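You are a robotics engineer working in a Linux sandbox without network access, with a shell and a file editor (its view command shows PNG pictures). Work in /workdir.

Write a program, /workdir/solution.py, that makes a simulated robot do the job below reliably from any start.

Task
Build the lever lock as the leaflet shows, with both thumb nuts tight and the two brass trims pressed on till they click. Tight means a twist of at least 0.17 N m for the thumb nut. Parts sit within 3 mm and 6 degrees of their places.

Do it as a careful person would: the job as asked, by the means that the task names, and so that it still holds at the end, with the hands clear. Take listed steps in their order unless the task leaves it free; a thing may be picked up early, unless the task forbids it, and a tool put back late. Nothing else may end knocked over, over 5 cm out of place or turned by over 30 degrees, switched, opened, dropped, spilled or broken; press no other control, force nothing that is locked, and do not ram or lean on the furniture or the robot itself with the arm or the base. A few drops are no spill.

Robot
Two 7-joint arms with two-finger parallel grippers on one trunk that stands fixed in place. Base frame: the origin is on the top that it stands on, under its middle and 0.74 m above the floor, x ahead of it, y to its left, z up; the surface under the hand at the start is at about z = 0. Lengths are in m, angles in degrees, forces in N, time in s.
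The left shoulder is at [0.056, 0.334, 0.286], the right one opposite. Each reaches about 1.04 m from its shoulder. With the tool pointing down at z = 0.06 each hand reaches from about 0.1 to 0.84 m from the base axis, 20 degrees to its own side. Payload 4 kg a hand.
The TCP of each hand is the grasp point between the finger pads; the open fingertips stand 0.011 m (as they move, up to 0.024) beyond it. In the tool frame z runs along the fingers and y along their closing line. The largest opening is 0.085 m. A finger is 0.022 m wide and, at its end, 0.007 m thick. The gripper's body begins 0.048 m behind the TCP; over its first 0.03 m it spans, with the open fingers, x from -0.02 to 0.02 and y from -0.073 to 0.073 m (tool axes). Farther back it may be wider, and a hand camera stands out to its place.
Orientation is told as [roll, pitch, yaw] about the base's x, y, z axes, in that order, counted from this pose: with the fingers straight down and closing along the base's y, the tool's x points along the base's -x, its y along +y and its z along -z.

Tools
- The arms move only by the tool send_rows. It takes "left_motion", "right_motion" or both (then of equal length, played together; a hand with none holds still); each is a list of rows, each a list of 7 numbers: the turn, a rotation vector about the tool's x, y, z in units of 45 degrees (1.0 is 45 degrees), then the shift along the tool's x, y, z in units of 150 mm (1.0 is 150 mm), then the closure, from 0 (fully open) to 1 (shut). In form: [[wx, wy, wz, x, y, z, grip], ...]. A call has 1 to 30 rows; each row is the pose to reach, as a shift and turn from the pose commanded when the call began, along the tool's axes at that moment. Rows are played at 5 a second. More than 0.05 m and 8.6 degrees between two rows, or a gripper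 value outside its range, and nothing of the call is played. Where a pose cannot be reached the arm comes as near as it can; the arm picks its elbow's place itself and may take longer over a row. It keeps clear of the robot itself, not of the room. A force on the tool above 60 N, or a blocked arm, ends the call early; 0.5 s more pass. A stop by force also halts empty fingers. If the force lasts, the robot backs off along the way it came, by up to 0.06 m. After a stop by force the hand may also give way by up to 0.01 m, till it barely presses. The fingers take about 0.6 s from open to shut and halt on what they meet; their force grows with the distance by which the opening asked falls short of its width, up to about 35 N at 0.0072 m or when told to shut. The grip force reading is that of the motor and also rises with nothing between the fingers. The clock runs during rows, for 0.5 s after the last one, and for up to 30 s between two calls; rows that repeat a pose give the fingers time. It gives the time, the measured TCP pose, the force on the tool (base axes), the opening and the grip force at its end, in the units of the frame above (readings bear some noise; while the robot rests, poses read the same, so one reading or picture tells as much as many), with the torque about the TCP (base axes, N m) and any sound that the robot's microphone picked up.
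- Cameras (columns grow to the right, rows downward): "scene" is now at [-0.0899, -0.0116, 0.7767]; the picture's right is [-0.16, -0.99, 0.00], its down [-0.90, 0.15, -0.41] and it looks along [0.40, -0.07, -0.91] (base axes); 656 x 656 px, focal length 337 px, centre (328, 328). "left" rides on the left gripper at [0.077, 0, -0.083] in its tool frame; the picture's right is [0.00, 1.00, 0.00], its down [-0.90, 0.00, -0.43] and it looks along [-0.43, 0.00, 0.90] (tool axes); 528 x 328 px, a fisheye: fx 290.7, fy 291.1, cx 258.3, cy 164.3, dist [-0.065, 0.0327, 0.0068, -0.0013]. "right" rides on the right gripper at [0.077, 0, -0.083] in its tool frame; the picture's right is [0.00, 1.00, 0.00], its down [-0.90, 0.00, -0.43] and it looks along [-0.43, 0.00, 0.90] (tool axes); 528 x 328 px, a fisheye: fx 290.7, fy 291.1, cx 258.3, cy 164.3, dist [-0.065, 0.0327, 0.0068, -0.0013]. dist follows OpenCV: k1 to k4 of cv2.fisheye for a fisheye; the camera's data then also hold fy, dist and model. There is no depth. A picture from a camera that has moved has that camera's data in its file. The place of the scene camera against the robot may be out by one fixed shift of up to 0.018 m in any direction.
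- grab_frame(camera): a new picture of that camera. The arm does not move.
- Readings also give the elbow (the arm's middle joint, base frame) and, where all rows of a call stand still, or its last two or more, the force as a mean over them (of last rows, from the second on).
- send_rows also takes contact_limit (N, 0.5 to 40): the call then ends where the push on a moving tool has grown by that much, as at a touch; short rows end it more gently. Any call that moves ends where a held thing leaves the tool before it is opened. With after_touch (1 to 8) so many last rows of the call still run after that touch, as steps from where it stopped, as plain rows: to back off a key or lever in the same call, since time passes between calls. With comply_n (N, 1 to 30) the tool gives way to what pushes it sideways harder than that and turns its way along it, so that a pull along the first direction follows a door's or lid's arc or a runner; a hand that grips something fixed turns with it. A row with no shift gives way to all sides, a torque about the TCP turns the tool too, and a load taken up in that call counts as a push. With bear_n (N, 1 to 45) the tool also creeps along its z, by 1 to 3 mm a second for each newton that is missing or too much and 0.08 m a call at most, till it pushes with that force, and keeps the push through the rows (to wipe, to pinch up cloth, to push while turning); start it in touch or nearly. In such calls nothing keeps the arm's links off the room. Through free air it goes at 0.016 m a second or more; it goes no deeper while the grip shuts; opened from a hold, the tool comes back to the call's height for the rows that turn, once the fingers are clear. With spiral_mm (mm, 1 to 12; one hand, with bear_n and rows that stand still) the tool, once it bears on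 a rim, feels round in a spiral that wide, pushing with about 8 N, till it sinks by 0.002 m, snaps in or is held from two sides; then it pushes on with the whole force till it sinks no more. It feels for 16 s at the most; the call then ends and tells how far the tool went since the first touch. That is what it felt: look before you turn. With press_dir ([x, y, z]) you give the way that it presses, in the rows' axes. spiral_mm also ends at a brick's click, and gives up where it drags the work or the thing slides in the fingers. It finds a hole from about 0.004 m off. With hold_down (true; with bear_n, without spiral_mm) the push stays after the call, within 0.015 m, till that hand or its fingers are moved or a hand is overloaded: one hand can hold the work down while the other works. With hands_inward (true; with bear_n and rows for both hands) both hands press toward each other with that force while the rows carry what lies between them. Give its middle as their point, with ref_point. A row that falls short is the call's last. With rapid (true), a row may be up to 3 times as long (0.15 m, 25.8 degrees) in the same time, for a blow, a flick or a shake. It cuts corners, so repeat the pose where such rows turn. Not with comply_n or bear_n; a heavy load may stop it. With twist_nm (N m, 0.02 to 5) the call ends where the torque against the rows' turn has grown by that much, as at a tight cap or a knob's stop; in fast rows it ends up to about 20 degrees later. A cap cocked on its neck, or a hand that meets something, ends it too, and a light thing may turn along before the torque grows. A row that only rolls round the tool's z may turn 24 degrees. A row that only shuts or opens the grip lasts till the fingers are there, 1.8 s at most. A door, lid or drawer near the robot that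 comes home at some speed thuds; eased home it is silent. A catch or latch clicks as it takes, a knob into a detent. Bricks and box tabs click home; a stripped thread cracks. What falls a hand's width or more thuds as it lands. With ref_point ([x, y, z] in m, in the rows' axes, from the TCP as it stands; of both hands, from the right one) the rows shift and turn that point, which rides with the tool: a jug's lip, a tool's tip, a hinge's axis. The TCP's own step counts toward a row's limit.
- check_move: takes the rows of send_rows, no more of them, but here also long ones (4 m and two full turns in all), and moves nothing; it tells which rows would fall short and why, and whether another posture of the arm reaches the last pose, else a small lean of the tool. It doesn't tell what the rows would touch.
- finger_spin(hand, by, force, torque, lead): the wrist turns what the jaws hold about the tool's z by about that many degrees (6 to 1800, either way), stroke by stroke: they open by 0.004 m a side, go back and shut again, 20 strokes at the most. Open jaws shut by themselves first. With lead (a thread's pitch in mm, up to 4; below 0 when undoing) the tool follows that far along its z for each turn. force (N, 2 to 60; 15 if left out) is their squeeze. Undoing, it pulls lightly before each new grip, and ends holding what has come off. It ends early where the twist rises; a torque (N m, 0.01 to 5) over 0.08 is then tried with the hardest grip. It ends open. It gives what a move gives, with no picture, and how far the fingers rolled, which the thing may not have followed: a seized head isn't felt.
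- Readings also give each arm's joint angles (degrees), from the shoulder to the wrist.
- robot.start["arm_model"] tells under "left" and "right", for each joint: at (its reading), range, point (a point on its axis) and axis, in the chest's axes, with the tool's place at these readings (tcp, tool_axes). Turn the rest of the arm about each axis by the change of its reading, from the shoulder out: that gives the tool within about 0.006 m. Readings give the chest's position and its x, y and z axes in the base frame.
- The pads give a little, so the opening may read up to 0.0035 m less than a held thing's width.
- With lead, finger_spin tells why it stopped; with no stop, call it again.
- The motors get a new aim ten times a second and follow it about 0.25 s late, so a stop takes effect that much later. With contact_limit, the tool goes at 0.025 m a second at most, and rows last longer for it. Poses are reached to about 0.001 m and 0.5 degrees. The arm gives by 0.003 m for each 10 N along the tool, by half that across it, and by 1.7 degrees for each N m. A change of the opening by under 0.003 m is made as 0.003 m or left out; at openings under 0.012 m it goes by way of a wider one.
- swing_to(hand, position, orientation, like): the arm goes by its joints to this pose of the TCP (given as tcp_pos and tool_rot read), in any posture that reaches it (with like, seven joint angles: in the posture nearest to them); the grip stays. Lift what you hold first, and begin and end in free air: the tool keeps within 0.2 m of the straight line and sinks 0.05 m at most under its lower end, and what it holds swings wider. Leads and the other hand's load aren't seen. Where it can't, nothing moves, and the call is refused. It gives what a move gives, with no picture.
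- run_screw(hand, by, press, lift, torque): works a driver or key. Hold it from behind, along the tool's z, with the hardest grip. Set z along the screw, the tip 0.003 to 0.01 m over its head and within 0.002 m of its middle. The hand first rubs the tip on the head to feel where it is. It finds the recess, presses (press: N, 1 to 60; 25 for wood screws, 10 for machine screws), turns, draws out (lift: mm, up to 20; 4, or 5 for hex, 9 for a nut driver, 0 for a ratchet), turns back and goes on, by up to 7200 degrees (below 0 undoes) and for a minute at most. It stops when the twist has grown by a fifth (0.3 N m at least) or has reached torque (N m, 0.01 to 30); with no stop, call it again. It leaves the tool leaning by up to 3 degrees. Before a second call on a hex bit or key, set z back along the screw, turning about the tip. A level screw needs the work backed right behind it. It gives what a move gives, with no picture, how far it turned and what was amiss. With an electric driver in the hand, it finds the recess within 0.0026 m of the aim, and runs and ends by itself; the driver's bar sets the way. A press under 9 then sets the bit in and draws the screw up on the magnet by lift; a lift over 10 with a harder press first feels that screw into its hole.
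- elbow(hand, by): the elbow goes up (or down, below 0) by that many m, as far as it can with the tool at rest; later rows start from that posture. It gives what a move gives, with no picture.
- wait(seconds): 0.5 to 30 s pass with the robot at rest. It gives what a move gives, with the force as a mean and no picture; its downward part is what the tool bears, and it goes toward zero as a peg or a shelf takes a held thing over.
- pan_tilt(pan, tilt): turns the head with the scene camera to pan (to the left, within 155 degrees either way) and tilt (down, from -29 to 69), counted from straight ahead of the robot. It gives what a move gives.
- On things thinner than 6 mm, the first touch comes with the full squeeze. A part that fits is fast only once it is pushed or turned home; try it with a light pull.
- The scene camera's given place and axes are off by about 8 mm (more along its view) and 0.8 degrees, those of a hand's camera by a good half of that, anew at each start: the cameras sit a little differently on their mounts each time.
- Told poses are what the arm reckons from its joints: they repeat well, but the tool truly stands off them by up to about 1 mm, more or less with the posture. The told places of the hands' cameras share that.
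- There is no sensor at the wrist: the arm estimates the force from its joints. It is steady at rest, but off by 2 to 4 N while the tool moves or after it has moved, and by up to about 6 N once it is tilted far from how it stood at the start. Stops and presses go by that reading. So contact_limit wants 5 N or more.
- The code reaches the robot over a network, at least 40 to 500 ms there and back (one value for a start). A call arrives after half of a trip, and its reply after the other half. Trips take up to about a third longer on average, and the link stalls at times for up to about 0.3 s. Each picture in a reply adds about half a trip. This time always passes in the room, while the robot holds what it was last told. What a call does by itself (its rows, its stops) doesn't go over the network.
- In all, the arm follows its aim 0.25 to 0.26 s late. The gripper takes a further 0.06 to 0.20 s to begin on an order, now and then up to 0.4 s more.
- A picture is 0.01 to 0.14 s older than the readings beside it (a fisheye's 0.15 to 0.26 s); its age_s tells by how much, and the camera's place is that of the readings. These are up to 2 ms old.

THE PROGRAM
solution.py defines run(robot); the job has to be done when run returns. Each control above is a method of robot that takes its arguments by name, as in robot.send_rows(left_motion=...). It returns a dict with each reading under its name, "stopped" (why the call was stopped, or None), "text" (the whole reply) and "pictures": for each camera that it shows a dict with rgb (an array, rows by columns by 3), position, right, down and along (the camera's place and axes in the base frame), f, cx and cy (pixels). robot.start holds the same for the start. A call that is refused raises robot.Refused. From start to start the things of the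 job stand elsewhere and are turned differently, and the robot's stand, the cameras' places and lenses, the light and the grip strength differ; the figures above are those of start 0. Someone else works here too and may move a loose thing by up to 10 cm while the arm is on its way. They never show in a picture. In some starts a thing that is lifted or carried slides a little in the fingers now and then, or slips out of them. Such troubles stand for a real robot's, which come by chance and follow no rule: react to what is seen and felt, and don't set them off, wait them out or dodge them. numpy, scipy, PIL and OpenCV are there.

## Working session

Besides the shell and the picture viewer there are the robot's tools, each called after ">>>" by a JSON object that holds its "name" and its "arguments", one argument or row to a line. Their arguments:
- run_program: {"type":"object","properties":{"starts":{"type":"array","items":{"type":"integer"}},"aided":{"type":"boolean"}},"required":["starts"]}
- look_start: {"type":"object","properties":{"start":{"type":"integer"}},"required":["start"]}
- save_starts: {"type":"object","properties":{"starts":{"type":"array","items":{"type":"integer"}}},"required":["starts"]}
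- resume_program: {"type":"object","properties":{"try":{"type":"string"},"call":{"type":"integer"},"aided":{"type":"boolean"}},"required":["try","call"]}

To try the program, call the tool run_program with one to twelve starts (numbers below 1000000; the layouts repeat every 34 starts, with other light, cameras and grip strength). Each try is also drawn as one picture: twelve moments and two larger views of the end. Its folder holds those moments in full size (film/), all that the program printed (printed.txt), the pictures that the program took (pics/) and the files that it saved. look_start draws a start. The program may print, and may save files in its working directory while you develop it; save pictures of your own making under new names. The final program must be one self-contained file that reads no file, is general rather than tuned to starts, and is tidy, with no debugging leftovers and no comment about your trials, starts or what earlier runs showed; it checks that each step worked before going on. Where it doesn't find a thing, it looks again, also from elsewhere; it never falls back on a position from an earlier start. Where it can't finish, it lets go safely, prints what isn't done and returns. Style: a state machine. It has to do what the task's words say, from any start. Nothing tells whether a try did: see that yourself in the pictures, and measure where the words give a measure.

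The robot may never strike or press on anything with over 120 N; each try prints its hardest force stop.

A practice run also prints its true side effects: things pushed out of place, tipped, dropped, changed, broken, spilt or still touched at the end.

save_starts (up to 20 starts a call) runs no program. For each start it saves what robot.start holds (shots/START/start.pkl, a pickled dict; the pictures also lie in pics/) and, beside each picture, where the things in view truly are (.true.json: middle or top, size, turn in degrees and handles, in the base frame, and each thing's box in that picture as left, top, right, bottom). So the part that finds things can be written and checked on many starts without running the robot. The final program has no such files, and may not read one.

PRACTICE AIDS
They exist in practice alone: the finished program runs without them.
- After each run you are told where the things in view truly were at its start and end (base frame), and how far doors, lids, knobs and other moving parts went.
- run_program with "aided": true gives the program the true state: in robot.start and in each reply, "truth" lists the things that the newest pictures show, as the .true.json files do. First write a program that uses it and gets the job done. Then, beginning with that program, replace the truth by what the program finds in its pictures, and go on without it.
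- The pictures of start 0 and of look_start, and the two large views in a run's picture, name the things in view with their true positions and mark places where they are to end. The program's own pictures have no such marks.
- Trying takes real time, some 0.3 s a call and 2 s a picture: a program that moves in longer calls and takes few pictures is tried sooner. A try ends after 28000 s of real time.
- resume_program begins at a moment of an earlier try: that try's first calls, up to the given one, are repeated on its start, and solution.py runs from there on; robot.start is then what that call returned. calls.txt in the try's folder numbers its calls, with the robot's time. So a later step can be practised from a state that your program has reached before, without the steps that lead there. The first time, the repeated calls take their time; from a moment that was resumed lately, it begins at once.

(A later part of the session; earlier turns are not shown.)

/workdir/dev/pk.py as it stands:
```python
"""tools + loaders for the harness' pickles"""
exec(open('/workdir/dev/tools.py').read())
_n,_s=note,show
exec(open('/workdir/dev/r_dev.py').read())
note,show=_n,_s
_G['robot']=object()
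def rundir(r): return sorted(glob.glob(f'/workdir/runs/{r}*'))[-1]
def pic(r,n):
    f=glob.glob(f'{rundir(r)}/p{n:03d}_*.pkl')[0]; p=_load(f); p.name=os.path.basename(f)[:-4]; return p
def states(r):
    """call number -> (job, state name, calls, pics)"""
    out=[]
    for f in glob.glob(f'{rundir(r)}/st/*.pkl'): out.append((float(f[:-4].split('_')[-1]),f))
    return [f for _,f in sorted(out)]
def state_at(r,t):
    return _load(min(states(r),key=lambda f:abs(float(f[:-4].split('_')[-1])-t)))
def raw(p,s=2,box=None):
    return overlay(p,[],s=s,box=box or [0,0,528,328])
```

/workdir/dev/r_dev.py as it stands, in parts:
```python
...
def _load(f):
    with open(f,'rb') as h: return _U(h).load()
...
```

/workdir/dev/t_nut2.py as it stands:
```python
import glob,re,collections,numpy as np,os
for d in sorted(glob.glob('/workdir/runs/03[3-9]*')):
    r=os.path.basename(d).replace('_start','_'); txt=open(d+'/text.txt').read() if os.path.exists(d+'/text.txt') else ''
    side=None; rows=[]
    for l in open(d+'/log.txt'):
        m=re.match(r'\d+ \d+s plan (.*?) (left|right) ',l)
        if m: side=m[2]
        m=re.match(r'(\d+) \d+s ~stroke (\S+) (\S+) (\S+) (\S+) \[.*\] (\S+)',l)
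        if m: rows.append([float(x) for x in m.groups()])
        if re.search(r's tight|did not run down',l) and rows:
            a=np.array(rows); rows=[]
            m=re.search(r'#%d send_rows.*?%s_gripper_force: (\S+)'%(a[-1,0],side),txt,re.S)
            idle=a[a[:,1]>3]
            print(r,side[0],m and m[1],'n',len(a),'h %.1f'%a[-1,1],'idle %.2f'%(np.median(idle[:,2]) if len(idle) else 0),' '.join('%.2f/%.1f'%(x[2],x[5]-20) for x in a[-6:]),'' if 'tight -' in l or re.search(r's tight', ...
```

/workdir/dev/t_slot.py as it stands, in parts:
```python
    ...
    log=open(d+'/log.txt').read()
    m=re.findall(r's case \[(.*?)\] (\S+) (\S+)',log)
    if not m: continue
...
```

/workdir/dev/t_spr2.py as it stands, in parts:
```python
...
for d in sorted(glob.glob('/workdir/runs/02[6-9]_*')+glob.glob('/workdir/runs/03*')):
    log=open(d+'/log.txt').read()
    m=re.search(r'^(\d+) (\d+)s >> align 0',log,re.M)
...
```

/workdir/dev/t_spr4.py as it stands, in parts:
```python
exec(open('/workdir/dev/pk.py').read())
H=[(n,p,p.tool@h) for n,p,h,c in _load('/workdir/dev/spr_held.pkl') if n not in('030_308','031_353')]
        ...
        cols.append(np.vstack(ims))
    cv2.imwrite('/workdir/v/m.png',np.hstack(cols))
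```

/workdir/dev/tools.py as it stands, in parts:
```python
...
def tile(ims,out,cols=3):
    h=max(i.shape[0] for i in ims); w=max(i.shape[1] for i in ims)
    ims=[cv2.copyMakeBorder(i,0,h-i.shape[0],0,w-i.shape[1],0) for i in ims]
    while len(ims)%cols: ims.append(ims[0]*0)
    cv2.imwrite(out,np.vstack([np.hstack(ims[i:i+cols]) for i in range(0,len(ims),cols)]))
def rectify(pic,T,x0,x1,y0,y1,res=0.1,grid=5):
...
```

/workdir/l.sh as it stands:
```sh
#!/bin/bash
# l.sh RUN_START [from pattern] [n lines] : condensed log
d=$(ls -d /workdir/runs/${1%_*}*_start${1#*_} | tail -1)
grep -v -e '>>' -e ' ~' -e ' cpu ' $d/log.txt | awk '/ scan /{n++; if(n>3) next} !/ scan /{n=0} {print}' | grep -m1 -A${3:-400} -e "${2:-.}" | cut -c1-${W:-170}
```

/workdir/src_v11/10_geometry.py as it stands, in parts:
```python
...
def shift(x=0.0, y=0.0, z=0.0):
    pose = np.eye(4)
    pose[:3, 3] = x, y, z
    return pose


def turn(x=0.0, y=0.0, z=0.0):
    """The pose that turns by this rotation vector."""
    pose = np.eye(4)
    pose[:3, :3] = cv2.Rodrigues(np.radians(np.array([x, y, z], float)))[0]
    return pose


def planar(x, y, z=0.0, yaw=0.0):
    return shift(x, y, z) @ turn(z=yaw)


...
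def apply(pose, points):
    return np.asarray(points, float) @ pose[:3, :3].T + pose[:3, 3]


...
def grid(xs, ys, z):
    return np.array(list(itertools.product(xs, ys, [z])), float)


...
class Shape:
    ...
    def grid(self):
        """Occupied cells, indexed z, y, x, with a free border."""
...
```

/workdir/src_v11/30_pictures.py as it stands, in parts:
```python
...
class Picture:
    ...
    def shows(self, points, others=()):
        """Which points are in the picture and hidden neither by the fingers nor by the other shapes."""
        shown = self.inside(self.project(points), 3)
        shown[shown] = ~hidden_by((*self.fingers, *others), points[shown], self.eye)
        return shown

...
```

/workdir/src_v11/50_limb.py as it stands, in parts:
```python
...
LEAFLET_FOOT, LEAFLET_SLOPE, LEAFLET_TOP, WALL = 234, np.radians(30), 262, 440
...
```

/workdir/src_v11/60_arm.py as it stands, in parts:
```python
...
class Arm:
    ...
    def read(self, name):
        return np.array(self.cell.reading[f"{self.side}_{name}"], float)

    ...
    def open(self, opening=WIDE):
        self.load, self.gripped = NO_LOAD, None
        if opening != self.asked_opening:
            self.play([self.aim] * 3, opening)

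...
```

```bash
cd /workdir && cat src/60_arm.py; sed -n 150,299p src/50_limb.py
```

```text
# ----------------------------------------------------------------------------------------------
# The robot's controls
# ----------------------------------------------------------------------------------------------

class Arm:
    def __init__(self, cell, side):
        self.cell, self.side = cell, side
        self.limb = Limb(cell.reading["arm_model"][side], np.array(cell.reading["chest position"]))
        self.aim, self.asked_opening = self.tool, WIDE
        self.mount, self.frames = CAMERA_MOUNT, []
        self.load, self.gripped = NO_LOAD, None
        self.lens = self.picture(cell.reading["pictures"][side])

    def read(self, name):
        return np.array(self.cell.reading[f"{self.side}_{name}"], float)

    @property
    def tool(self):
        pose = shift(*self.read("tcp_pos") * 1000)
        pose[:3, :3] = Rotation.from_euler("xyz", self.read("tool_rot"), degrees=True).as_matrix()
        return pose @ DOWN

    @property
    def opening(self):
        return float(self.read("width")) * 1000

    @property
    def joints(self):
        return self.read("joint angles")

    @property
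    def twist(self):
        """The torque round the upright on the hand, in N m: the mean of its reading and of what the arm's give tells."""
        return (self.read("wrist_torque")[2] + yaw_of(self.tool @ inverse(self.aim)) / 1.7) / 2

    @property
    def balls(self):
        return arm_balls(self.limb, self.joints, self.load)

    def play(self, poses, opening=None, **options):
        """Plays one row for each pose, with one opening or one for each; tells why the call was stopped, if it was."""
        openings = np.broadcast_to(self.asked_opening if opening is None else opening, len(poses))
        self.asked_opening = float(openings[-1])
        steps = [inverse(self.aim) @ pose for pose in poses]
        rows = np.c_[[rotation_vector(step) / 45 for step in steps], [step[:3, 3] / 150 for step in steps],
                     np.clip(1 - openings / WIDE, 0, 1)].tolist()
        reply = self.cell.call("send_rows", **{f"{self.side}_motion": rows}, **options)
        stopped = reply["stopped"] or ("out of reach" in reply["text"] and "out of reach")
        if stopped and "row's line" in stopped:
            way = poses[-1][:3, 3] - self.aim[:3, 3]
            self.aim = between(self.aim, poses[-1], (self.tool[:3, 3] - self.aim[:3, 3]) @ way / (way @ way + 1e-9))
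        else:
            self.aim = self.tool if stopped else poses[-1]
        self.check_grip(reply)
        return stopped

    def check_grip(self, reply):
        if self.gripped and ("left the tool" in (reply["stopped"] or "") or self.opening < 2):
            self.load, self.gripped = NO_LOAD, None
            raise Slipped(f"it slipped out of the {self.side} hand")
        if self.gripped and self.opening < self.gripped - 3.5:
            self.gripped = self.opening
            raise Trouble(f"it has turned in the {self.side} hand")

    def move(self, target, opening=None, step=45.0, rest=0, **options):
        """Goes straight to the target, `step` mm a row."""
        start, change = self.aim, inverse(self.aim) @ target
        count = int(max(length(change[:3, 3]) / step, length(rotation_vector(change)) / 8)) + 1
        poses = [between(start, target, (row + 1) / count) for row in range(count)] + [target] * rest
        for first in range(0, len(poses), 30):
            stopped = self.play(poses[first:first + 30], opening, **options)
            if stopped:
                return stopped
        return None

    def feel(self, target, step=1.2):
        """Goes gently toward the target, until something stops it twice; tells whether it got there."""
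        return any(not self.move(target, step=step, contact_limit=6) or length((self.aim - target)[:3, 3]) < 1.5 for _ in range(2))

    def open(self, opening=WIDE):
        self.load, self.gripped = NO_LOAD, None
        if opening != self.asked_opening:
            self.play([self.aim] * 3, opening)

    def close_on(self, width):
        """Shuts the fingers; tells whether they met something of this width."""
        self.play([self.aim] * 3, 0)
        return self.holds(width)

    def holds(self, width):
        return abs(self.opening - width + 0.5) < 2.5

    def swing(self, joints, tool=None, halvings=3):
        """Goes by the joints to this posture. A swing that is refused is made in halves or, if it is short, in rows."""
        tool = self.limb.frames(joints)[2] if tool is None else tool
        angles = Rotation.from_matrix((tool @ DOWN)[:3, :3]).as_euler("xyz", degrees=True)
        try:
            reply = self.cell.call("swing_to", hand=self.side, position=(tool[:3, 3] / 1000).tolist(),
                                   orientation=angles.tolist(), like=joints.tolist())
        except NoWay:
            if np.abs(joints - self.joints).max() > 25 and halvings:
                self.swing((joints + self.joints) / 2, None, halvings - 1)
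                return self.swing(joints, tool, halvings - 1)
            if np.abs(joints - self.joints).max() > 25:
                raise
            stopped = self.move(tool, step=15, contact_limit=15)
        else:
            stopped = reply["stopped"]
            self.aim = self.tool if stopped else tool
            self.check_grip(reply)
        if stopped or length(self.tool[:3, 3] - tool[:3, 3]) > 15:
            raise Trouble(f"the {self.side} arm was stopped on its way")

    def rise(self):
        above = raised(self.aim, self.load)
        above = self.cell.room.aloft(above, self.load) if self.cell.room else above
        if above[2, 3] > self.aim[2, 3] + 3:
            self.move(above, step=25)

    def picture(self, frame):
        """The frame as a picture from this hand; the first ones with open fingers also place the camera."""
        if self.opening > WIDE - 0.6 and len(self.frames) < 8:
            mount, worth = measure_mount([*self.frames, frame], self.mount if self.frames else None)
            if worth > 0.62:
                self.mount, self.frames = mount, [*self.frames, frame]
        picture = Picture(frame, self.side, self.tool, self.opening)
        picture.pose = self.tool @ self.mount
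        return picture

    def look(self):
        time.sleep(0.3)
        picture = self.picture(self.cell.call("grab_frame", camera=self.side)["pictures"][self.side])
        picture.balls = np.r_[self.balls[:12], self.cell.other(self).balls]
        return picture


class Cell:
    """The robot with both arms, in its room."""

    def __init__(self, robot):
        self.robot, self.reading = robot, robot.start
        self.arms = [Arm(self, side) for side in ("left", "right")]
        self.room, self.sounds = None, set()

    def call(self, name, **arguments):
        try:
            reply = getattr(self.robot, name)(**arguments)
        except self.robot.Refused as refusal:
            raise NoWay(f"{name} was refused: {refusal}") from None
        if "left_tcp_pos" in reply:
            self.reading = reply
        self.sounds.update(line[6:].strip() for line in reply["text"].splitlines() if line.startswith("heard:"))
        return reply

    def other(self, arm):
        return self.arms[arm is self.arms[0]]

    def travel(self, arm, tools, roomy=False):
        """Takes the hand to the first pose, in a posture from which it can go straight on to the others."""
        for first in self.room.aloft(tools[0], arm.load), tools[0]:
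            if path := self.room.stance(arm.limb, [first, *tools], roomy):
                break
        else:
            raise NoWay(f"the {arm.side} hand does not reach there")
        arm.rise()
        stops = self.clear_route(arm, path)
        for joints in stops[:-1]:
            arm.swing(joints)
        arm.swing(stops[-1], first)
        if first[2, 3] > tools[0][2, 3]:
            arm.move(tools[0], step=15, contact_limit=12)

    def clear_route(self, arm, path):
        """Postures that lead the arm to the path's start. The other arm makes way, or else is passed where it stands."""
        other, there = self.other(arm), np.concatenate([arm_balls(arm.limb, joints) for joints in path])
        route = self.room.route(arm.limb, arm.joints, path[0], arm.load)
        if route and self.make_way(other, np.r_[route[1], there]):
            return route[0]
        if self.make_way(other, there) or (self.make_way(arm, other.balls[4:] + (0, 0, 0, 60)) and self.make_way(other, there)):
            if route := self.room.route(arm.limb, arm.joints, path[0], arm.load, other.balls):
                return route[0]
        raise NoWay(f"the {arm.side} hand finds no way there")

    def passes(self, arm, tool):
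        """Whether the arm can go straight to this pose from where it is, clear of the room and the other arm."""
        joints = arm.joints
        for share in np.linspace(0.2, 1, 5):
            joints = arm.limb.solve(joints, between(arm.aim, tool, share))
            balls = arm_balls(arm.limb, joints, arm.load)
            if not arm.limb.easy(joints, 0.3) or min(self.room.gap(balls), ball_gap(balls, self.other(arm).balls) - 15) < 8:
                return False
        return True

    def bring(self, arm, tools, points, things):
        """Like `travel`, for a hand whose load, with these points, is to stay low over the things on the bench."""
        path = self.room.stance(arm.limb, tools)
        ends = np.array([arm.aim[:3, 3], tools[0][:3, 3]])
        relief = Relief(ends.mean(0), things, length(ends[1] - ends[0]) / 2 + 350)
        route = path and self.room.skim(arm.limb, arm.joints, path[0], arm.load, points, relief)
        if not route or not self.make_way(self.other(arm), np.concatenate([route[1], *(arm_balls(arm.limb, joints) for joints in path)])):
            note("high carry")
            return self.travel(arm, [raised(tools[0], arm.load), *tools])
        stops = route[0]
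        arm.move(shift(z=max(0, arm.limb.frames(stops[0])[2][2, 3] - arm.aim[2, 3])) @ arm.aim, step=8)
        for joints in stops[1:]:
            arm.swing(joints)

    def make_way(self, arm, swept):
        """Parks the arm clear of the swept balls, if it is among them; tells whether it is clear now."""
        enough = min(35, ball_gap(arm.balls[:1], swept) - 8)
        if ball_gap(arm.balls, swept) > enough:
            return True
        arm.rise()
        spots = []
        for bearing, radius, height in itertools.product(range(-160, 161, 16), (130, 200, 300, 420, 560), (340, 480)):
            joints = self.room.tucked(arm.limb, np.r_[bearing, 20, 0, 90, 0, 70, arm.joints[6]], radius, height)
            balls = arm_balls(arm.limb, joints, arm.load)
            gap = ball_gap(balls, swept)
            if gap > enough and self.room.gap(balls) > 20 and arm.limb.within(joints):
                behind = any(self.room.gap(arm_balls(arm.limb, share)) < 0 for share in np.linspace(joints, [0, *joints[1:]], 12))
                spots.append((np.abs(joints - arm.joints).max() - 0.4 * min(gap, 250) + 150 * behind, joints))
        spots = [joints for _, joints in sorted(spots, key=lambda spot: spot[0])]
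        for joints, effort in (*zip(spots[:20], itertools.repeat(0)), *zip(spots[:9:4], itertools.repeat(1000))):
            route = self.room.route(arm.limb, arm.joints, joints, arm.load, self.other(arm).balls, effort)
            if route:
                for stop in route[0]:
                    arm.swing(stop)
                return True
        return False

    def stand_back(self, point):
        """Takes each arm away from the point and from the other arm, as far as that can be done."""
        for arm in self.arms:
            with contextlib.suppress(NoWay):
                self.make_way(arm, np.r_[[[*point, 200]], self.other(arm).balls[4:] + (0, 0, 0, 60)])
        x, y, z = np.moveaxis(apply(self.back, points), -1, 0)
        before = (LEAFLET_FOOT - y) * np.cos(LEAFLET_SLOPE) + z * np.sin(LEAFLET_SLOPE)
        beside = np.min([np.abs(x - 2) - 218, 425 - x, x + 620], 0)
        leaflets = corner(np.maximum(before, z - LEAFLET_TOP), beside)
        return np.min([WALL - y, leaflets, corner(410 - x, z - 50), corner(x + 560, z - 130)], 0)

    def robot(self, points):
        """Each point's distance from the arms' feet and from the trunk with its plate and leaning mast."""
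        x, y, z = np.moveaxis(points, -1, 0)
        plate = corner(np.abs(x + 19) - 92, np.abs(y) - 27, np.abs(z - 100) - 7)
        mast = corner(np.hypot(x + 0.28 * (z - 106), y) - 22, 100 - z)
        return np.min([plate, mast, *(corner(length(points[..., :2] - place) - radius, z - top)
                                      for place, radius, top in self.posts)], 0)

    def clearance(self, points):
        """The least distance of these points from the room and the robot's fixed parts as they rise."""
        points = points + np.array([0, 50, 100])[:, None, None] * UP
        return min(self.workplace(points).min(), self.robot(points).min() - 3)

    def aloft(self, tool, load):
        """The pose, this one or straight above it, from which the hand can swing off clear of the workplace."""
        for pose in (shift(z=z) @ tool for z in range(0, 201, 20)):
            balls = hand_balls(pose, load)
            if (self.workplace(balls[:, :3]) - balls[:, 3]).min() > 12:
                return pose
        return tool

    def in_sight(self, eye, points, balls):
        """Which points are hidden from the eye neither by the room nor by the robot."""
        rays = np.linspace(points, eye, 30)[1:-5]
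        gaps = [self.robot(rays), self.workplace(rays), *(length(rays - ball[:3]) - ball[3] for ball in balls)]
        return np.min(gaps, (0, 1)) > 0

    def gap(self, balls):
        """An arm's least distance from the room, the robot's fixed parts and itself."""
        centres, radii = balls[:, :3], balls[:, 3]
        return min((self.workplace(centres) - radii).min(), (self.robot(centres[3:]) - radii[3:]).min(),
                   ball_gap(balls[:5], balls[12:]))

    def stance(self, limb, tools, roomy=False):
        """Postures along the tool poses, taken one after the other; None if there are no easy, clear ones.

        If `roomy`, there must be space to spare, even for wide open fingers."""
        gap, balls = (20, slice(None)) if roomy else (4, slice(-5))
        for swivel in 0, 12, -12, 25, -25, 40, -40:
            if not all(limb.easy(limb.sketch(tool, swivel)) for tool in (tools[-1], tools[0])):
                continue
            path = [limb.solve(limb.sketch(tools[0], swivel), tools[0])]
            for start, end in zip(tools, tools[1:]):
                path += [limb.solve(path[-1], between(start, end, 0.5))]
                path += [limb.solve(path[-1], end)]
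            if all(limb.easy(joints) and self.gap(arm_balls(limb, joints)[balls]) >= gap for joints in path):
                return path
        return None

    def route(self, limb, start, goal, load=NO_LOAD, other=None, effort=2500):
        """Postures to swing through from start to goal, and the balls swept; None if there is no way."""
        def gap(joints):
            balls = arm_balls(limb, joints, load)
            return min(self.gap(balls), np.inf if other is None else ball_gap(balls, other) - 20,
                       (balls[:, 2] - balls[:, 3]).min() - TRAVEL_HEIGHT + 20)

        def leg(a, b):
            return np.linspace(a, b, int(np.abs(b - a).max() / 5) + 3)

        def clear(a, b, least=10):
            return all(gap(joints) >= min(least, *(ends + length(joints - [start, goal]) / 4)) for joints in leg(a, b)[::-1])

        ends = np.array([gap(start), gap(goal)]) - 2
        plain = (way for way in self._detours(limb, start, goal, (200, 340, 480)) if all(clear(*ab, 15) for ab in zip(way, way[1:])))
        way = next(plain, None) or self._explore(limb, start, goal, clear, effort)
        if way is None:
            return None
        return ([joints for ab in zip(way, way[1:]) for joints in self._hops(limb, *ab)],
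                np.concatenate([arm_balls(limb, joints, load) for ab in zip(way, way[1:]) for joints in leg(*ab)]))

    @staticmethod
    def _explore(limb, start, goal, clear, effort):
        """A way of clear legs, found by growing a tree of postures from each end; None if the trees do not meet."""
        random, trees = np.random.default_rng(), ([[start]], [[goal]])
        for count in range(effort):
            point = limb.shoulder + apply(turn(z=random.uniform(0, 360)), random.uniform((80, 0, -130), (480, 0, 280)))
            aim = limb.sketch(tool_at(point, *random.uniform((0, -30), (360, 30))), random.uniform(-50, 50))
            branch = min(trees[count % 2], key=lambda branch: length(branch[-1] - aim))
            step = branch[-1] + (aim - branch[-1]) * min(1, random.uniform(15, 90) / length(aim - branch[-1]))
            if limb.within(step) and clear(branch[-1], step):
                trees[count % 2].append([*branch, step])
                rest = min(trees[1 - count % 2], key=lambda branch: length(branch[-1] - step))
                if clear(rest[-1], step):
                    left, way = [*branch, step, *rest[::-1]][::-1 if count % 2 else 1], [start]
                    while len(left) > 1:
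                        left = left[next((k for k in range(len(left) - 1, 1, -1) if clear(left[0], left[k])), 1):]
                        way.append(left[0])
                    return way
        return None

    def skim(self, limb, start, goal, load, points, relief):
        """Postures a short way apart that take these points of hand and load just over the relief, from above the
        start to above the goal, and the balls swept; None if there is no such way."""
        def gap(joints):
            return min(self.gap(arm_balls(limb, joints, load)[:-len(load) - 5]),
                       8 + self.clearance(apply(limb.frames(joints)[2], points[::9])))

        ends = [gap(joints) - 2 for joints in (start, goal)]
        steepest = max(180 - tilt_of(limb.frames(joints)[2]) for joints in (start, goal)) + 12
        for way in self._detours(limb, start, goal, (90,)):
            legs = [np.linspace(a, b, 4 * int(self._stride(limb, a, b) / 45 + 1) + 1)[1:] for a, b in zip(way, way[1:])]
            path = np.concatenate([[start], *legs])
            tools = np.array([limb.frames(joints)[2] for joints in path])
            if max(180 - tilt_of(tool) for tool in tools) > steepest:
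                continue
            swept = points @ tools[:, :3, :3].transpose(0, 2, 1) + tools[:, None, :3, 3]
            heights = tools[:, 2, 3] + np.maximum(CARRY_HEIGHT - swept[..., 2].min(1), 10 - relief.headroom(swept, 12))
            stops = [limb.solve(path[k], shift(z=heights[max(k - 4, 0):k + 5].max() - tools[k, 2, 3]) @ tools[k])
                     for k in range(0, len(path), 4)]
            if all(limb.within(joints) and gap(joints) >= min(15, *np.add(ends, length(joints - [stops[0], stops[-1]]) / 3))
                   for joints in stops):
                return stops, np.concatenate([arm_balls(limb, joints, load) for joints in stops])
        return None

    @staticmethod
    def _stride(limb, start, goal):
        """About how many mm the hand and its load travel in a swing."""
        tools = [limb.frames(joints)[2] for joints in np.linspace(start, goal, 5)]
        return sum(apart(a, b) @ (1, 1.3) for a, b in zip(tools, tools[1:]))

    @staticmethod
    def tucked(limb, joints, radius, height):
        """The posture with the hand upright at this radius and height, facing the way that these joints do."""
        bearing = np.radians(limb.bearing(limb.frames(joints)[0][5]))
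        point = [*limb.shoulder[:2] + radius * np.array([np.cos(bearing), np.sin(bearing)]), height]
        return np.r_[limb.sketch(tool_at(point, 0))[:6], joints[6]]

    def _detours(self, limb, start, goal, heights):
        """Sequences of postures from start to goal, the shortest first."""
        ways = [[start, goal]]
        radii = [length(limb.frames(joints)[0][5, :2] - limb.shoulder[:2]) for joints in (start, goal)]
        for radius, height in itertools.product((None, 420, 300, 220, 170, 130), heights):
            a, b = (self.tucked(limb, joints, radius or min(own, 620), height) for joints, own in zip((start, goal), radii))
            ways += [start, (a + b) / 2, goal], [start, a, goal], [start, b, goal], [start, a, b, goal]
        return sorted((way for way in ways if all(map(limb.within, way[1:-1]))),
                      key=lambda way: np.abs(np.diff(way, axis=0)).max(1).sum())

    def _hops(self, limb, start, goal):
        """Splits a swing until the tool keeps near the straight line in each part."""
        middle = (start + goal) / 2
        a, b, c = (limb.frames(joints)[2][:3, 3] for joints in (start, middle, goal))
        if length(b - (a + c) / 2) < 120 and b[2] > min(a[2], c[2]) - 25:
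            return [goal]
        return self._hops(limb, start, middle) + self._hops(limb, middle, goal)
```

```bash
cd /workdir && awk '/^#(81|82|84|85) /{f=1} /^#(83|86) /{f=0} f' runs/037_start520/text.txt | grep -v -e '^left' -e '^chest' -e '^head' | cut -c1-400; sed -n 1,150p src/50_limb.py; grep -l "out of reach" runs/03[1-7]*/text.txt | wc -l
```

```text
#81 send_rows {'contact_limit': 15}
time_s: 223.3
right_tcp_pos: [0.16, 0.258, 0.1448]
right_tool_rot: [0.8, -9.8, 44.5]
right_ft_force: [0.0, -1.7, 0.3]
right_wrist_torque: [0.19, -0.01, 0.03]
right_width: 0.0329
right_gripper_force: 0.1
right_joint angles: [76.8, 42.0, -11.2, 77.5, 16.3, 54.1, 131.0]
right_elbow: [0.129, -0.0578, 0.6001]
right hand out of reach, approached as far as the arm can: row 7 (row 7: the arm would meet the other arm; short by 0.006 m and 2.0 degrees)
right joints allow a turn about the tool's z of: [20.0, -70.0]
#82 send_rows {}
time_s: 224.2
right_tcp_pos: [0.1603, 0.2579, 0.1471]
right_tool_rot: [0.8, -9.7, 44.4]
right_ft_force: [-0.3, -0.7, -0.3]
right_wrist_torque: [0.07, 0.01, -0.1]
right_width: 0.0329
right_gripper_force: 0.0
right_joint angles: [76.8, 41.8, -11.3, 77.4, 16.3, 54.4, 131.1]
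right_elbow: [0.1291, -0.0589, 0.5999]
right hand out of reach, approached as far as the arm can: row 1 (row 1: the arm would meet the other arm; short by 0.003 m and 0.0 degrees)
right joints allow a turn about the tool's z of: [20.0, -70.0]
#84 send_rows {'contact_limit': 15}
time_s: 255.3
right_tcp_pos: [0.1603, 0.2579, 0.1468]
right_tool_rot: [0.8, -9.7, 44.4]
right_ft_force: [-0.4, -0.8, -0.3]
right_wrist_torque: [0.08, 0.0, -0.11]
right_width: 0.0329
right_gripper_force: 0.1
right_joint angles: [76.8, 41.8, -11.3, 77.4, 16.3, 54.4, 131.1]
right_elbow: [0.1291, -0.0589, 0.5999]
right hand out of reach, approached as far as the arm can: row 1 (row 1: the arm would meet the robot's body; short by 0.011 m and 3.0 degrees)
right joints allow a turn about the tool's z of: [20.0, -70.0]
#85 send_rows {}
time_s: 256.2
right_tcp_pos: [0.1603, 0.2579, 0.1468]
right_tool_rot: [0.8, -9.7, 44.4]
right_ft_force: [-0.3, -0.8, -0.4]
right_wrist_torque: [0.09, 0.01, -0.1]
right_width: 0.0329
right_gripper_force: 0.1
right_joint angles: [76.8, 41.8, -11.3, 77.4, 16.3, 54.4, 131.1]
right_elbow: [0.1291, -0.0589, 0.5999]
right hand out of reach, approached as far as the arm can: row 1 (row 1: the arm would meet the other arm; short by 0.005 m and 0.0 degrees)
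right joints allow a turn about the tool's z of: [20.0, -70.0]


# ----------------------------------------------------------------------------------------------
# The arms' kinematics, and routes that keep clear of the workplace and the robot
# ----------------------------------------------------------------------------------------------

class Trouble(Exception):
    """A step did not go as planned."""


class NoWay(Trouble):
    """No safe motion was found; nothing has been touched."""


class Slipped(Trouble):
    """The part is no longer between the fingers."""


class Stuck(Exception):
    """The job cannot be finished."""


def tool_at(point, yaw, lean=0.0):
    """A tool pose that points down; a positive lean tips the wrist toward the hand's camera."""
    return planar(*point, yaw) @ turn(y=-lean) @ DOWN


def between(start, end, share):
    pose = start @ turn(*rotation_vector(inverse(start) @ end) * share)
    pose[:3, 3] = start[:3, 3] + (end[:3, 3] - start[:3, 3]) * share
    return pose


def zyz(rotation, flipped=False):
    """Three angles about z, y and z again; `flipped` picks the set whose middle angle is negative."""
    r, sign = rotation, -1 if flipped else 1
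    return np.degrees([np.arctan2(sign * r[1, 2], sign * r[0, 2]), sign * np.arccos(np.clip(r[2, 2], -1, 1)),
                       np.arctan2(sign * r[2, 1], -sign * r[2, 0])])


class Limb:
    """One arm's joints, from the model that the robot tells."""

    def __init__(self, model, chest):
        self.points, self.axes = (np.array(model["point"]) + chest) * 1000, unit(np.array(model["axis"]))
        self.at, self.limit = np.array(model["at"]), np.array(model["range"])[:, 1]
        self.tool = shift(*(np.array(model["tcp"]) + chest) * 1000)
        self.tool[:3, :3] = Rotation.from_matrix(np.array(model["tool_axes"]).T).as_matrix()
        sign = -np.sign(self.axes[0, 2])
        self.signs = np.array([-sign, 1, sign, 1, sign, 1, sign])
        self.shoulder = np.r_[self.points[0, :2], self.points[1, 2]]
        self.upper = abs((self.points[3] - self.points[1]) @ self.axes[2])
        self.fore = abs((self.points[5] - self.points[3]) @ self.axes[4])
        self.hand = abs((self.tool[:3, 3] - self.points[5]) @ self.axes[6])

    def frames(self, joints):
        """Each joint's point and axis, and the tool's pose."""
        motion, points, axes = np.eye(4), [], []
        for point, axis, angle in zip(self.points, self.axes, joints - self.at):
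            points.append(apply(motion, point))
            axes.append(motion[:3, :3] @ axis)
            step = turn(*axis * angle)
            step[:3, 3] = point - step[:3, :3] @ point
            motion = motion @ step
        return np.array(points), np.array(axes), motion @ self.tool

    def bearing(self, point):
        return float(np.degrees(np.arctan2(*(point[:2] - self.shoulder[:2])[::-1])))

    def bend(self, tool):
        """The elbow's angle for this tool pose; 0 or 180 where it is out of reach."""
        span = length(tool[:3, 3] - self.hand * tool[:3, 2] - self.shoulder)
        cosine = (span ** 2 - self.upper ** 2 - self.fore ** 2) / (2 * self.upper * self.fore)
        return float(np.degrees(np.arccos(np.clip(cosine, -1, 1))))

    def sketch(self, tool, swivel=0.0):
        """Rough joint angles for the pose, with the elbow swung aside by `swivel` from straight up."""
        bend = self.bend(tool)
        way = unit(tool[:3, 3] - self.hand * tool[:3, 2] - self.shoulder)
        up = turn(*way * swivel)[:3, :3] @ unit(UP - way * way[2])
        rise = np.arctan2(self.fore * np.sin(np.radians(bend)), self.upper + self.fore * np.cos(np.radians(bend)))
        z, y = np.cos(rise) * way + np.sin(rise) * up, np.cross(up, way)
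        upper = np.c_[np.cross(y, z), y, z]
        shoulder = min(zyz(upper), zyz(upper, flipped=True), key=lambda angles: abs(angles[2]))
        wrist = zyz((upper @ turn(y=bend)[:3, :3]).T @ (tool @ turn(z=180))[:3, :3])
        return np.r_[shoulder, bend, wrist] * self.signs

    def solve(self, joints, tool):
        """The joint angles next to the given ones that reach the pose."""
        for _ in range(3):
            points, axes, now = self.frames(joints)
            slopes = np.r_[np.radians(np.cross(axes, now[:3, 3] - points)).T, 5 * axes.T]
            error = np.r_[tool[:3, 3] - now[:3, 3], 5 * rotation_vector(tool @ inverse(now))]
            joints = joints + slopes.T @ np.linalg.solve(slopes @ slopes.T + 0.01 * np.eye(6), error)
        return joints

    def easy(self, joints, care=1.0):
        """Whether the posture keeps away from the joints' ends and from a straight elbow or wrist, by this much care."""
        within = np.all(np.abs(joints) <= self.limit - 1 - care * np.array([9, 4, 9, 1.5, 9, 4, 11]))
        return bool(within and joints[3] >= 10 + 12 * care and joints[5] >= 10 + 4 * care)

    def within(self, joints):
        return self.easy(joints, 0)


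# Balls (x, y, z, radius) round the hand, in the tool's axes; the last five stand for the wide open fingers.
HAND_BALLS = np.array([(0, 0, -260, 48), (0, 0, -210, 45), (0, 0, -160, 43), (0, 0, -115, 42),
                       (58, 22, -155, 30), (58, -22, -155, 30), (80, 0, -100, 22), (-42, 0, -102, 26),
                       (0, 50, -75, 26), (0, -50, -75, 26), (0, 48, -15, 30), (0, -48, -15, 30), (0, 0, 0, 26)])
TRAVEL_HEIGHT, CARRY_HEIGHT = 110, 30
LEAFLET_FOOT, LEAFLET_SLOPE, LEAFLET_TOP, WALL = 234, np.radians(30), 262, 440


def hand_balls(tool, load=NO_LOAD):
    balls = np.r_[HAND_BALLS, load]
    return np.c_[apply(tool, balls[:, :3]), balls[:, 3]]


def arm_balls(limb, joints, load=NO_LOAD):
    """Balls round the upper arm (the first seven), the forearm (the next five), the hand and its load."""
    points, _, tool = limb.frames(joints)
    return np.r_[np.c_[np.linspace(points[1], points[3], 7), np.full(7, 58)],
                 np.c_[np.linspace(points[3], points[5], 6)[1:], np.full(5, 54)], hand_balls(tool, load)]


def ball_gap(first, second):
    return float((cdist(first[:, :3], second[:, :3]) - first[:, 3:] - second[:, 3]).min())


def raised(tool, load=NO_LOAD, height=TRAVEL_HEIGHT + 4):
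    """The pose straight above this one from which hand and load pass over all that lies on the bench."""
    balls = hand_balls(tool, load)
    return shift(z=max(0.0, height - (balls[:, 2] - balls[:, 3]).min())) @ tool


def corner(*gaps):
    """The distance from a corner, given the distances from its faces."""
    return length(np.maximum(np.stack(gaps, -1), 0)) + np.minimum(np.max(gaps, 0), 0)


class Room:
    """What stands round the case (wall, leaflets, the neighbours' kits) and the robot's fixed parts."""

    def __init__(self, case, limbs):
        self.back = inverse(case)
        self.posts = [((0, 0), 24, 900), ((0, 0), 49, 45), ((0, 0), 36, 100), *((limb.shoulder[:2], 50, 335) for limb in limbs)]

    def workplace(self, points):
        """Each point's distance from the workplace's fixed things."""
        x, y, z = np.moveaxis(apply(self.back, points), -1, 0)
8
```

```bash
cd /workdir && export OMP_NUM_THREADS=1; W=170 ./l.sh 037_526 "plan snib" 32; echo; W=170 ./l.sh 037_515 "plan thumb nut" 34; python dev/t_nut2.py | tail -24 | cut -c1-200
```

```text
103 234s plan snib left 6.26 False 15.00 15.00 1.73 1.53 21.60 0.00
107 245s close look 0.61 [-0.03 -0.15 -0.00] [-0.00 -0.00 -0.40] 0
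110 252s down [0.53 -0.30 -0.14] 31.60 31.70
111 254s closed 0.00 21.60
112 255s TROUBLE grasp the fingers did not close on it
120 266s identify [0.04 0.12 0.64]
120 266s examined 0.64 [78.08 475.44 9.97] [-78.68 -30.23 -0.03] 0.00 [250.63 51.61]
120 266s plan snib right 9.44 True 28.00 28.00 4.51 4.93 28.00 0.00
126 289s close look 0.58 [0.51 -0.58 -0.00] [-0.00 -0.00 0.70] 2
130 299s down [4.60 0.49 9.02] 38.00 37.80
130 299s closed 37.80 28.00
130 299s TROUBLE grasp the fingers met something beside it
141 323s identify [0.43 0.50 0.26]
141 323s examined 0.50 [77.82 475.85 10.58] [0.52 0.25 0.62] 0.43 [251.06 51.07]
141 323s plan snib right 9.57 True 27.83 28.00 4.47 5.10 28.00 0.00
148 348s close look 0.58 [0.16 0.62 -0.00] [0.00 0.00 0.06] 2
151 354s down [0.03 -0.51 0.02] 38.00 38.10
152 356s closed 28.20 28.00 [-0.20 -1.30 2.40]
153 357s high carry
158 373s held [0.97 0.71 0.72 0.67]
158 373s align 0.68 [-1.40 0.62 0.25] held [-0.05 -0.01 0.60] [-0.29 -0.19 0.34]
160 380s insert [-0.23 0.55 0.26] [-1.10 -1.90 4.40]
166 388s sits 1.50 [-0.94 0.58 -0.13] [-0.11 0.18 -0.10]
166 388s plan follower left 3.50 True 15.00 15.00 1.36 2.14 21.80 0.00
169 403s close look 0.69 [1.21 -0.36 0.00] [0.00 -0.00 0.11] 0
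172 410s down [-0.33 0.32 -0.42] 31.80 31.70
173 412s closed 20.80 21.80 [1.80 1.30 0.60]
188 432s held [0.62 0.36 0.38 0.25]
188 432s align 0.55 [-0.42 0.30 -0.04] held [0.07 0.00 0.15] [0.00 0.61 0.48]
191 439s insert [-0.06 0.15 0.43] [1.50 0.80 2.10]
197 446s sits 1.01 [-0.04 0.58 0.22] [0.19 -0.06 0.25]
197 446s plan dead bolt left 7.65 True 15.00 15.00 1.33 1.72 5 0.00
201 454s close look 0.76 [-0.87 -0.05 -0.00] [0.00 -0.00 -0.15] 0

423 747s plan thumb nut left 3.22 True 15.00 15.00 1.26 1.36 23.40 0.00
426 754s close look 0.89 [-0.52 0.57 0.00] [-0.00 0.00 8.23] 0
429 760s down [-0.40 0.15 -0.27] 33.40 33.60
430 761s closed 22.80 23.40 [0.00 -0.70 2.50]
444 778s held [1.09 0.84 0.85 0.72]
444 778s align 0.45 [-0.50 0.13 0.31] held [0.96 -0.12 -0.70] [-0.02 -0.48 0.29]
447 784s insert [-0.19 0.25 7.50] [0.10 -1.30 1.40]
474 975s tight 0.86
479 982s plan thumb nut left 10.62 True 36.00 36.00 3.75 5.67 23.40 0.00
481 1006s REFUSED swing_to swing_to was refused: it found no way there; nothing moved {'hand': 'left', 'position': [0.148, 0.325, 0.14], 'orientation': [-0.0, -36.0, -146
485 1013s close look 0.89 [0.57 -0.47 0.00] [-0.00 0.00 0.37] 0
488 1019s down [-2.49 -2.22 0.68] 33.40 33.60
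489 1021s closed 0.00 23.40
490 1022s TROUBLE grasp the fingers did not close on it
495 1032s identify [0.04 0.16 0.94]
495 1032s examined 0.94 [175.45 281.26 9.08] [35.98 -37.45 2.58] 7.66 [147.53 7.98]
495 1032s plan thumb nut right 5.60 True 2.42 10.00 4.55 1.05 23.40 0.00
500 1051s close look 0.75 [0.56 -0.31 -0.08] [0.00 -0.00 0.03] 1
503 1057s down [0.01 -0.39 -0.69] 33.40 33.20
504 1059s closed 22.80 23.40 [-1.50 0.50 -1.70]
515 1075s held [0.98 0.86 0.81 0.81]
515 1075s align 0.40 [-0.45 0.33 0.81] held [1.01 -0.08 -0.11] [-0.02 -1.27 -0.03]
518 1081s insert [-0.52 -0.20 12.22] [-1.60 1.00 -0.50]
520 1082s held [0.77 0.86 0.80 0.82]
520 1082s align 0.40 [-0.35 0.09 0.60] held [-0.79 -0.07 2.26] [-0.00 -8.70 0.18]
520 1082s slid 0.28
524 1087s held [1.16 0.83 0.82 0.73]
524 1087s align 0.41 [-0.39 0.14 1.17] held [0.54 -0.02 -0.73] [-0.02 0.62 0.24]
527 1093s insert [-0.37 0.39 6.78] [-0.90 2.30 -1.60]
556 1301s tight -0.25
561 1308s plan oval trim left 0.26 False 0.00 0.00 0.15 0.12 24 0.00
564 1315s close look 0.78 [-0.80 0.37 -0.00] [-0.00 -0.00 5.35] 0
567 1320s down [0.83 0.71 -0.16] 34 33.60
568 1322s closed 24.00 24 [-0.90 -1.00 0.70]
591 1356s insert [0.05 0.11 0.20] [-1.70 -1.90 0.90]
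035_467 r 45.4 n 25 h 0.5 idle -0.08 -0.04/2.9 -0.15/3.1 0.04/3.1 0.33/3.1 0.25/3.1 0.34/3.1 
035_467 l 45.7 n 28 h -0.4 idle -0.11 0.09/2.4 -0.02/2.9 0.07/2.9 0.12/2.9 0.19/2.9 0.33/3.1 
035_487 l 44.8 n 26 h 0.8 idle 0.07 0.07/2.8 0.35/2.8 0.21/3.2 0.32/3.2 0.24/3.2 0.37/3.2 
035_487 r 44.5 n 25 h 0.9 idle -0.08 -0.20/2.4 -0.10/3.2 0.05/3.2 0.12/3.2 0.36/2.8 0.22/2.8 
037_510 r 47.7 n 25 h 1.0 idle -0.01 -0.09/3.2 -0.03/2.8 -0.11/2.8 0.40/2.8 0.29/3.2 0.37/2.8 
037_510 r 47.4 n 25 h 1.0 idle -0.03 -0.09/2.8 0.07/3.2 -0.00/3.2 0.21/2.8 0.40/3.2 0.21/2.8 
037_512 l 57.9 n 25 h 0.6 idle 0.11 0.09/3.2 0.10/2.8 0.10/2.8 0.76/2.8 0.48/3.2 0.70/3.2 
037_512 l 57.4 n 27 h 0.5 idle 0.11 0.19/2.8 0.26/3.2 0.26/2.8 0.33/3.2 0.47/2.8 0.57/3.2 
037_513 l 53.6 n 30 h 0.1 idle -0.01 -0.02/3.2 0.01/2.8 0.39/2.8 0.06/3.2 0.04/2.8 0.25/3.2 
037_513 l 54.1 n 26 h 0.9 idle -0.04 0.01/3.2 -0.09/3.2 0.44/2.8 0.49/3.2 0.08/3.2 0.44/3.2 
037_514 r 38.8 n 31 h -0.7 idle -0.10 0.09/3.2 0.00/3.2 0.09/2.8 -0.08/3.2 0.11/3.2 0.17/3.2 
037_514 l 37.9 n 34 h -1.7 idle 0.09 0.25/2.8 0.28/3.2 0.11/3.2 0.47/2.8 0.16/2.8 0.36/3.2 
037_515 l 39.7 n 26 h 0.9 idle -0.04 -0.07/3.2 0.02/3.2 0.21/2.8 0.16/3.2 0.34/2.8 0.23/3.2 
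037_515 r 39.8 n 28 h -0.2 idle 0.08 0.25/2.8 0.42/3.2 0.21/2.8 0.29/3.2 0.16/3.2 0.53/2.8 
037_520 r 42.7 n 25 h 1.2 idle -0.01 0.05/2.7 -0.02/3.1 0.01/3.1 0.33/2.7 0.30/3.1 0.43/3.1 
037_520 l 42.8 n 27 h 0.6 idle -0.03 0.01/2.7 0.22/2.7 0.40/3.1 0.12/2.7 0.18/3.1 0.31/2.7 
037_523 l 51.3 n 25 h 0.8 idle -0.03 -0.03/3.2 0.03/3.2 0.06/2.7 0.62/2.7 0.37/3.2 0.54/2.7 
037_523 l 51.2 n 25 h 1.1 idle -0.05 -0.10/3.2 0.02/2.7 -0.07/2.7 0.30/2.7 0.31/3.2 0.16/2.7 
037_524 l 52.2 n 35 h -1.4 idle 0.08 0.41/2.7 0.27/3.1 -0.06/2.7 0.03/3.1 0.21/2.7 0.37/3.1 
037_524 l 52.4 n 25 h 1.8 idle 0.04 0.02/2.7 0.06/3.1 -0.04/3.1 0.41/3.1 0.34/3.1 0.42/2.7 
037_526 l 54.6 n 26 h 0.4 idle 0.00 0.05/3.0 -0.04/3.0 0.39/2.4 0.44/2.7 0.05/2.7 0.33/2.7 
037_526 l 54.5 n 26 h 1.0 idle -0.05 -0.01/3.0 -0.03/3.0 0.38/3.0 0.08/3.0 0.30/3.0 0.42/2.4 
037_528 l 43.5 n 26 h 0.5 idle -0.05 -0.07/3.1 -0.05/3.1 0.34/3.1 -0.02/3.1 0.20/3.1 0.29/2.8 
037_528 l 43.8 n 28 h 0.4 idle -0.03 0.22/3.1 0.03/2.8 0.11/3.1 0.06/2.8 0.49/2.8 0.19/3.1 
```

```bash
cd /workdir && export OMP_NUM_THREADS=1; cat > /tmp/a.py <<'EOF'
exec(open('/workdir/dev/pk.py').read())
import re
ims=[]
for d in sorted(glob.glob('/workdir/runs/03[457]_*')):
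    log=open(d+'/log.txt').read()
    m=re.findall(r's case \[(.*?)\] (\S+) (\S+)',log)
    case=planar(*map(float,m[-1][0].split()[:2]),0,float(m[-1][1]))
    T=case@shift(0,LEAFLET_FOOT,0)@turn(x=60)
    pts=apply(T,grid(range(-200,201,40),range(20,290,30),0)); best=(0,None)
    for f in sorted(glob.glob(d+'/p*.pkl')):
        try: p=_load(f)
        except Exception: continue
        s=p.shows(pts).mean()
        if s>best[0]: best=(s,p)
    if best[0]>0.45:
        im=rectify(best[1],T,-215,215,0,300,res=0.9,grid=0); cv2.putText(im,os.path.basename(d),(3,14),0,0.5,(0,0,255),1); ims.append((best[0],im))
ims.sort(key=lambda x:-x[0]); print(len(ims))
tile([i for _,i in ims[:12]],'/workdir/v/m.png',4)
EOF
python /tmp/a.py
```

```text
11
```

View /workdir/v/m.png

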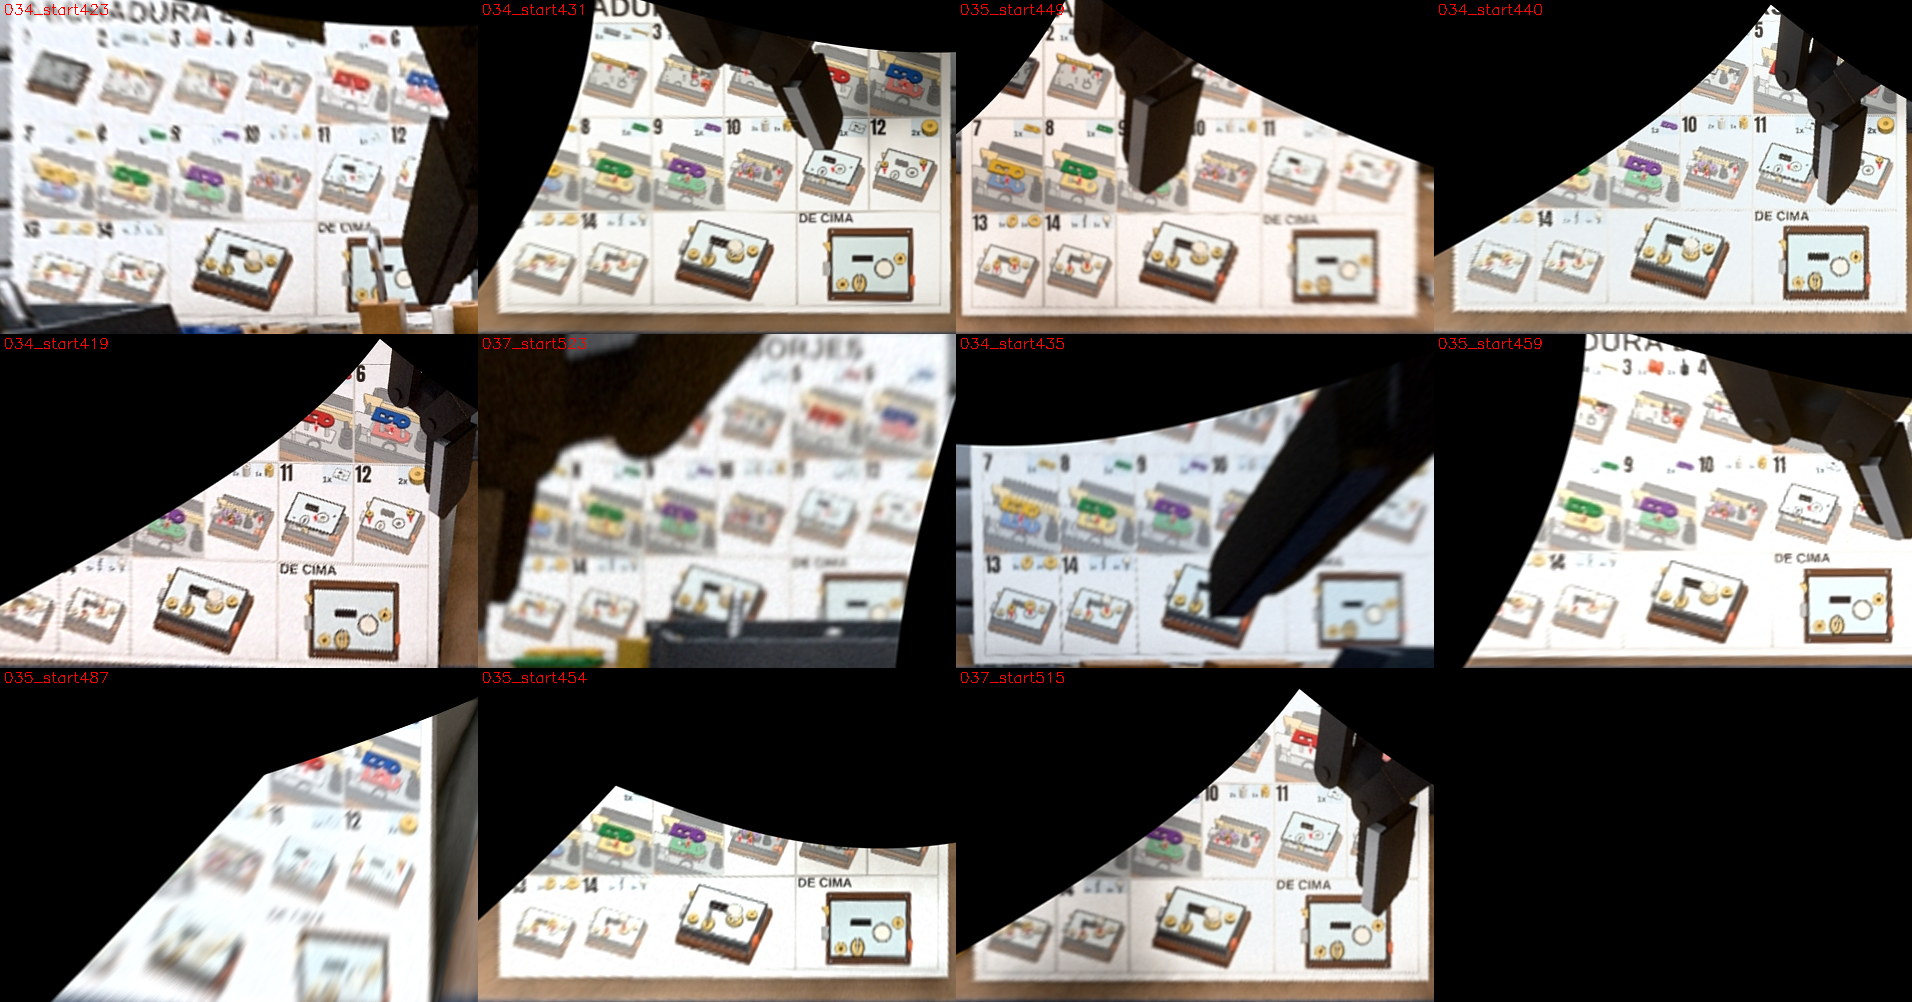

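```bash
cd /workdir && export OMP_NUM_THREADS=1; cp -r src src_v12; python dev/final.py && cp solution.py dev/final_v12.py && wc solution.py && head -20 solution.py && grep -n -e "note(" -e "show(" -e "# dev" -e "open(" solution.py | grep -v "arm.open\|def open" | head; python -c "import ast;ast.parse(open('solution.py').read())"; df -h /workdir | tail -1
```

```text
undefined: set()
unused: []
unread attrs: []
2872 lines; longest 145 over 130: 13 over 120: 82
  2872  18248 153261 solution.py
import collections
import contextlib
import functools
import heapq
import itertools
import time

import cv2
import numpy as np
from scipy.ndimage import percentile_filter
from scipy.optimize import least_squares
from scipy.spatial import ConvexHull, Delaunay
from scipy.spatial.distance import cdist
from scipy.spatial.transform import Rotation

# ----------------------------------------------------------------------------------------------
# Poses (4 x 4 matrices; lengths in mm, angles in degrees)
# ----------------------------------------------------------------------------------------------

UP = np.array([0.0, 0.0, 1.0])
/dev/vda        252G   49G   33G  61% /
```

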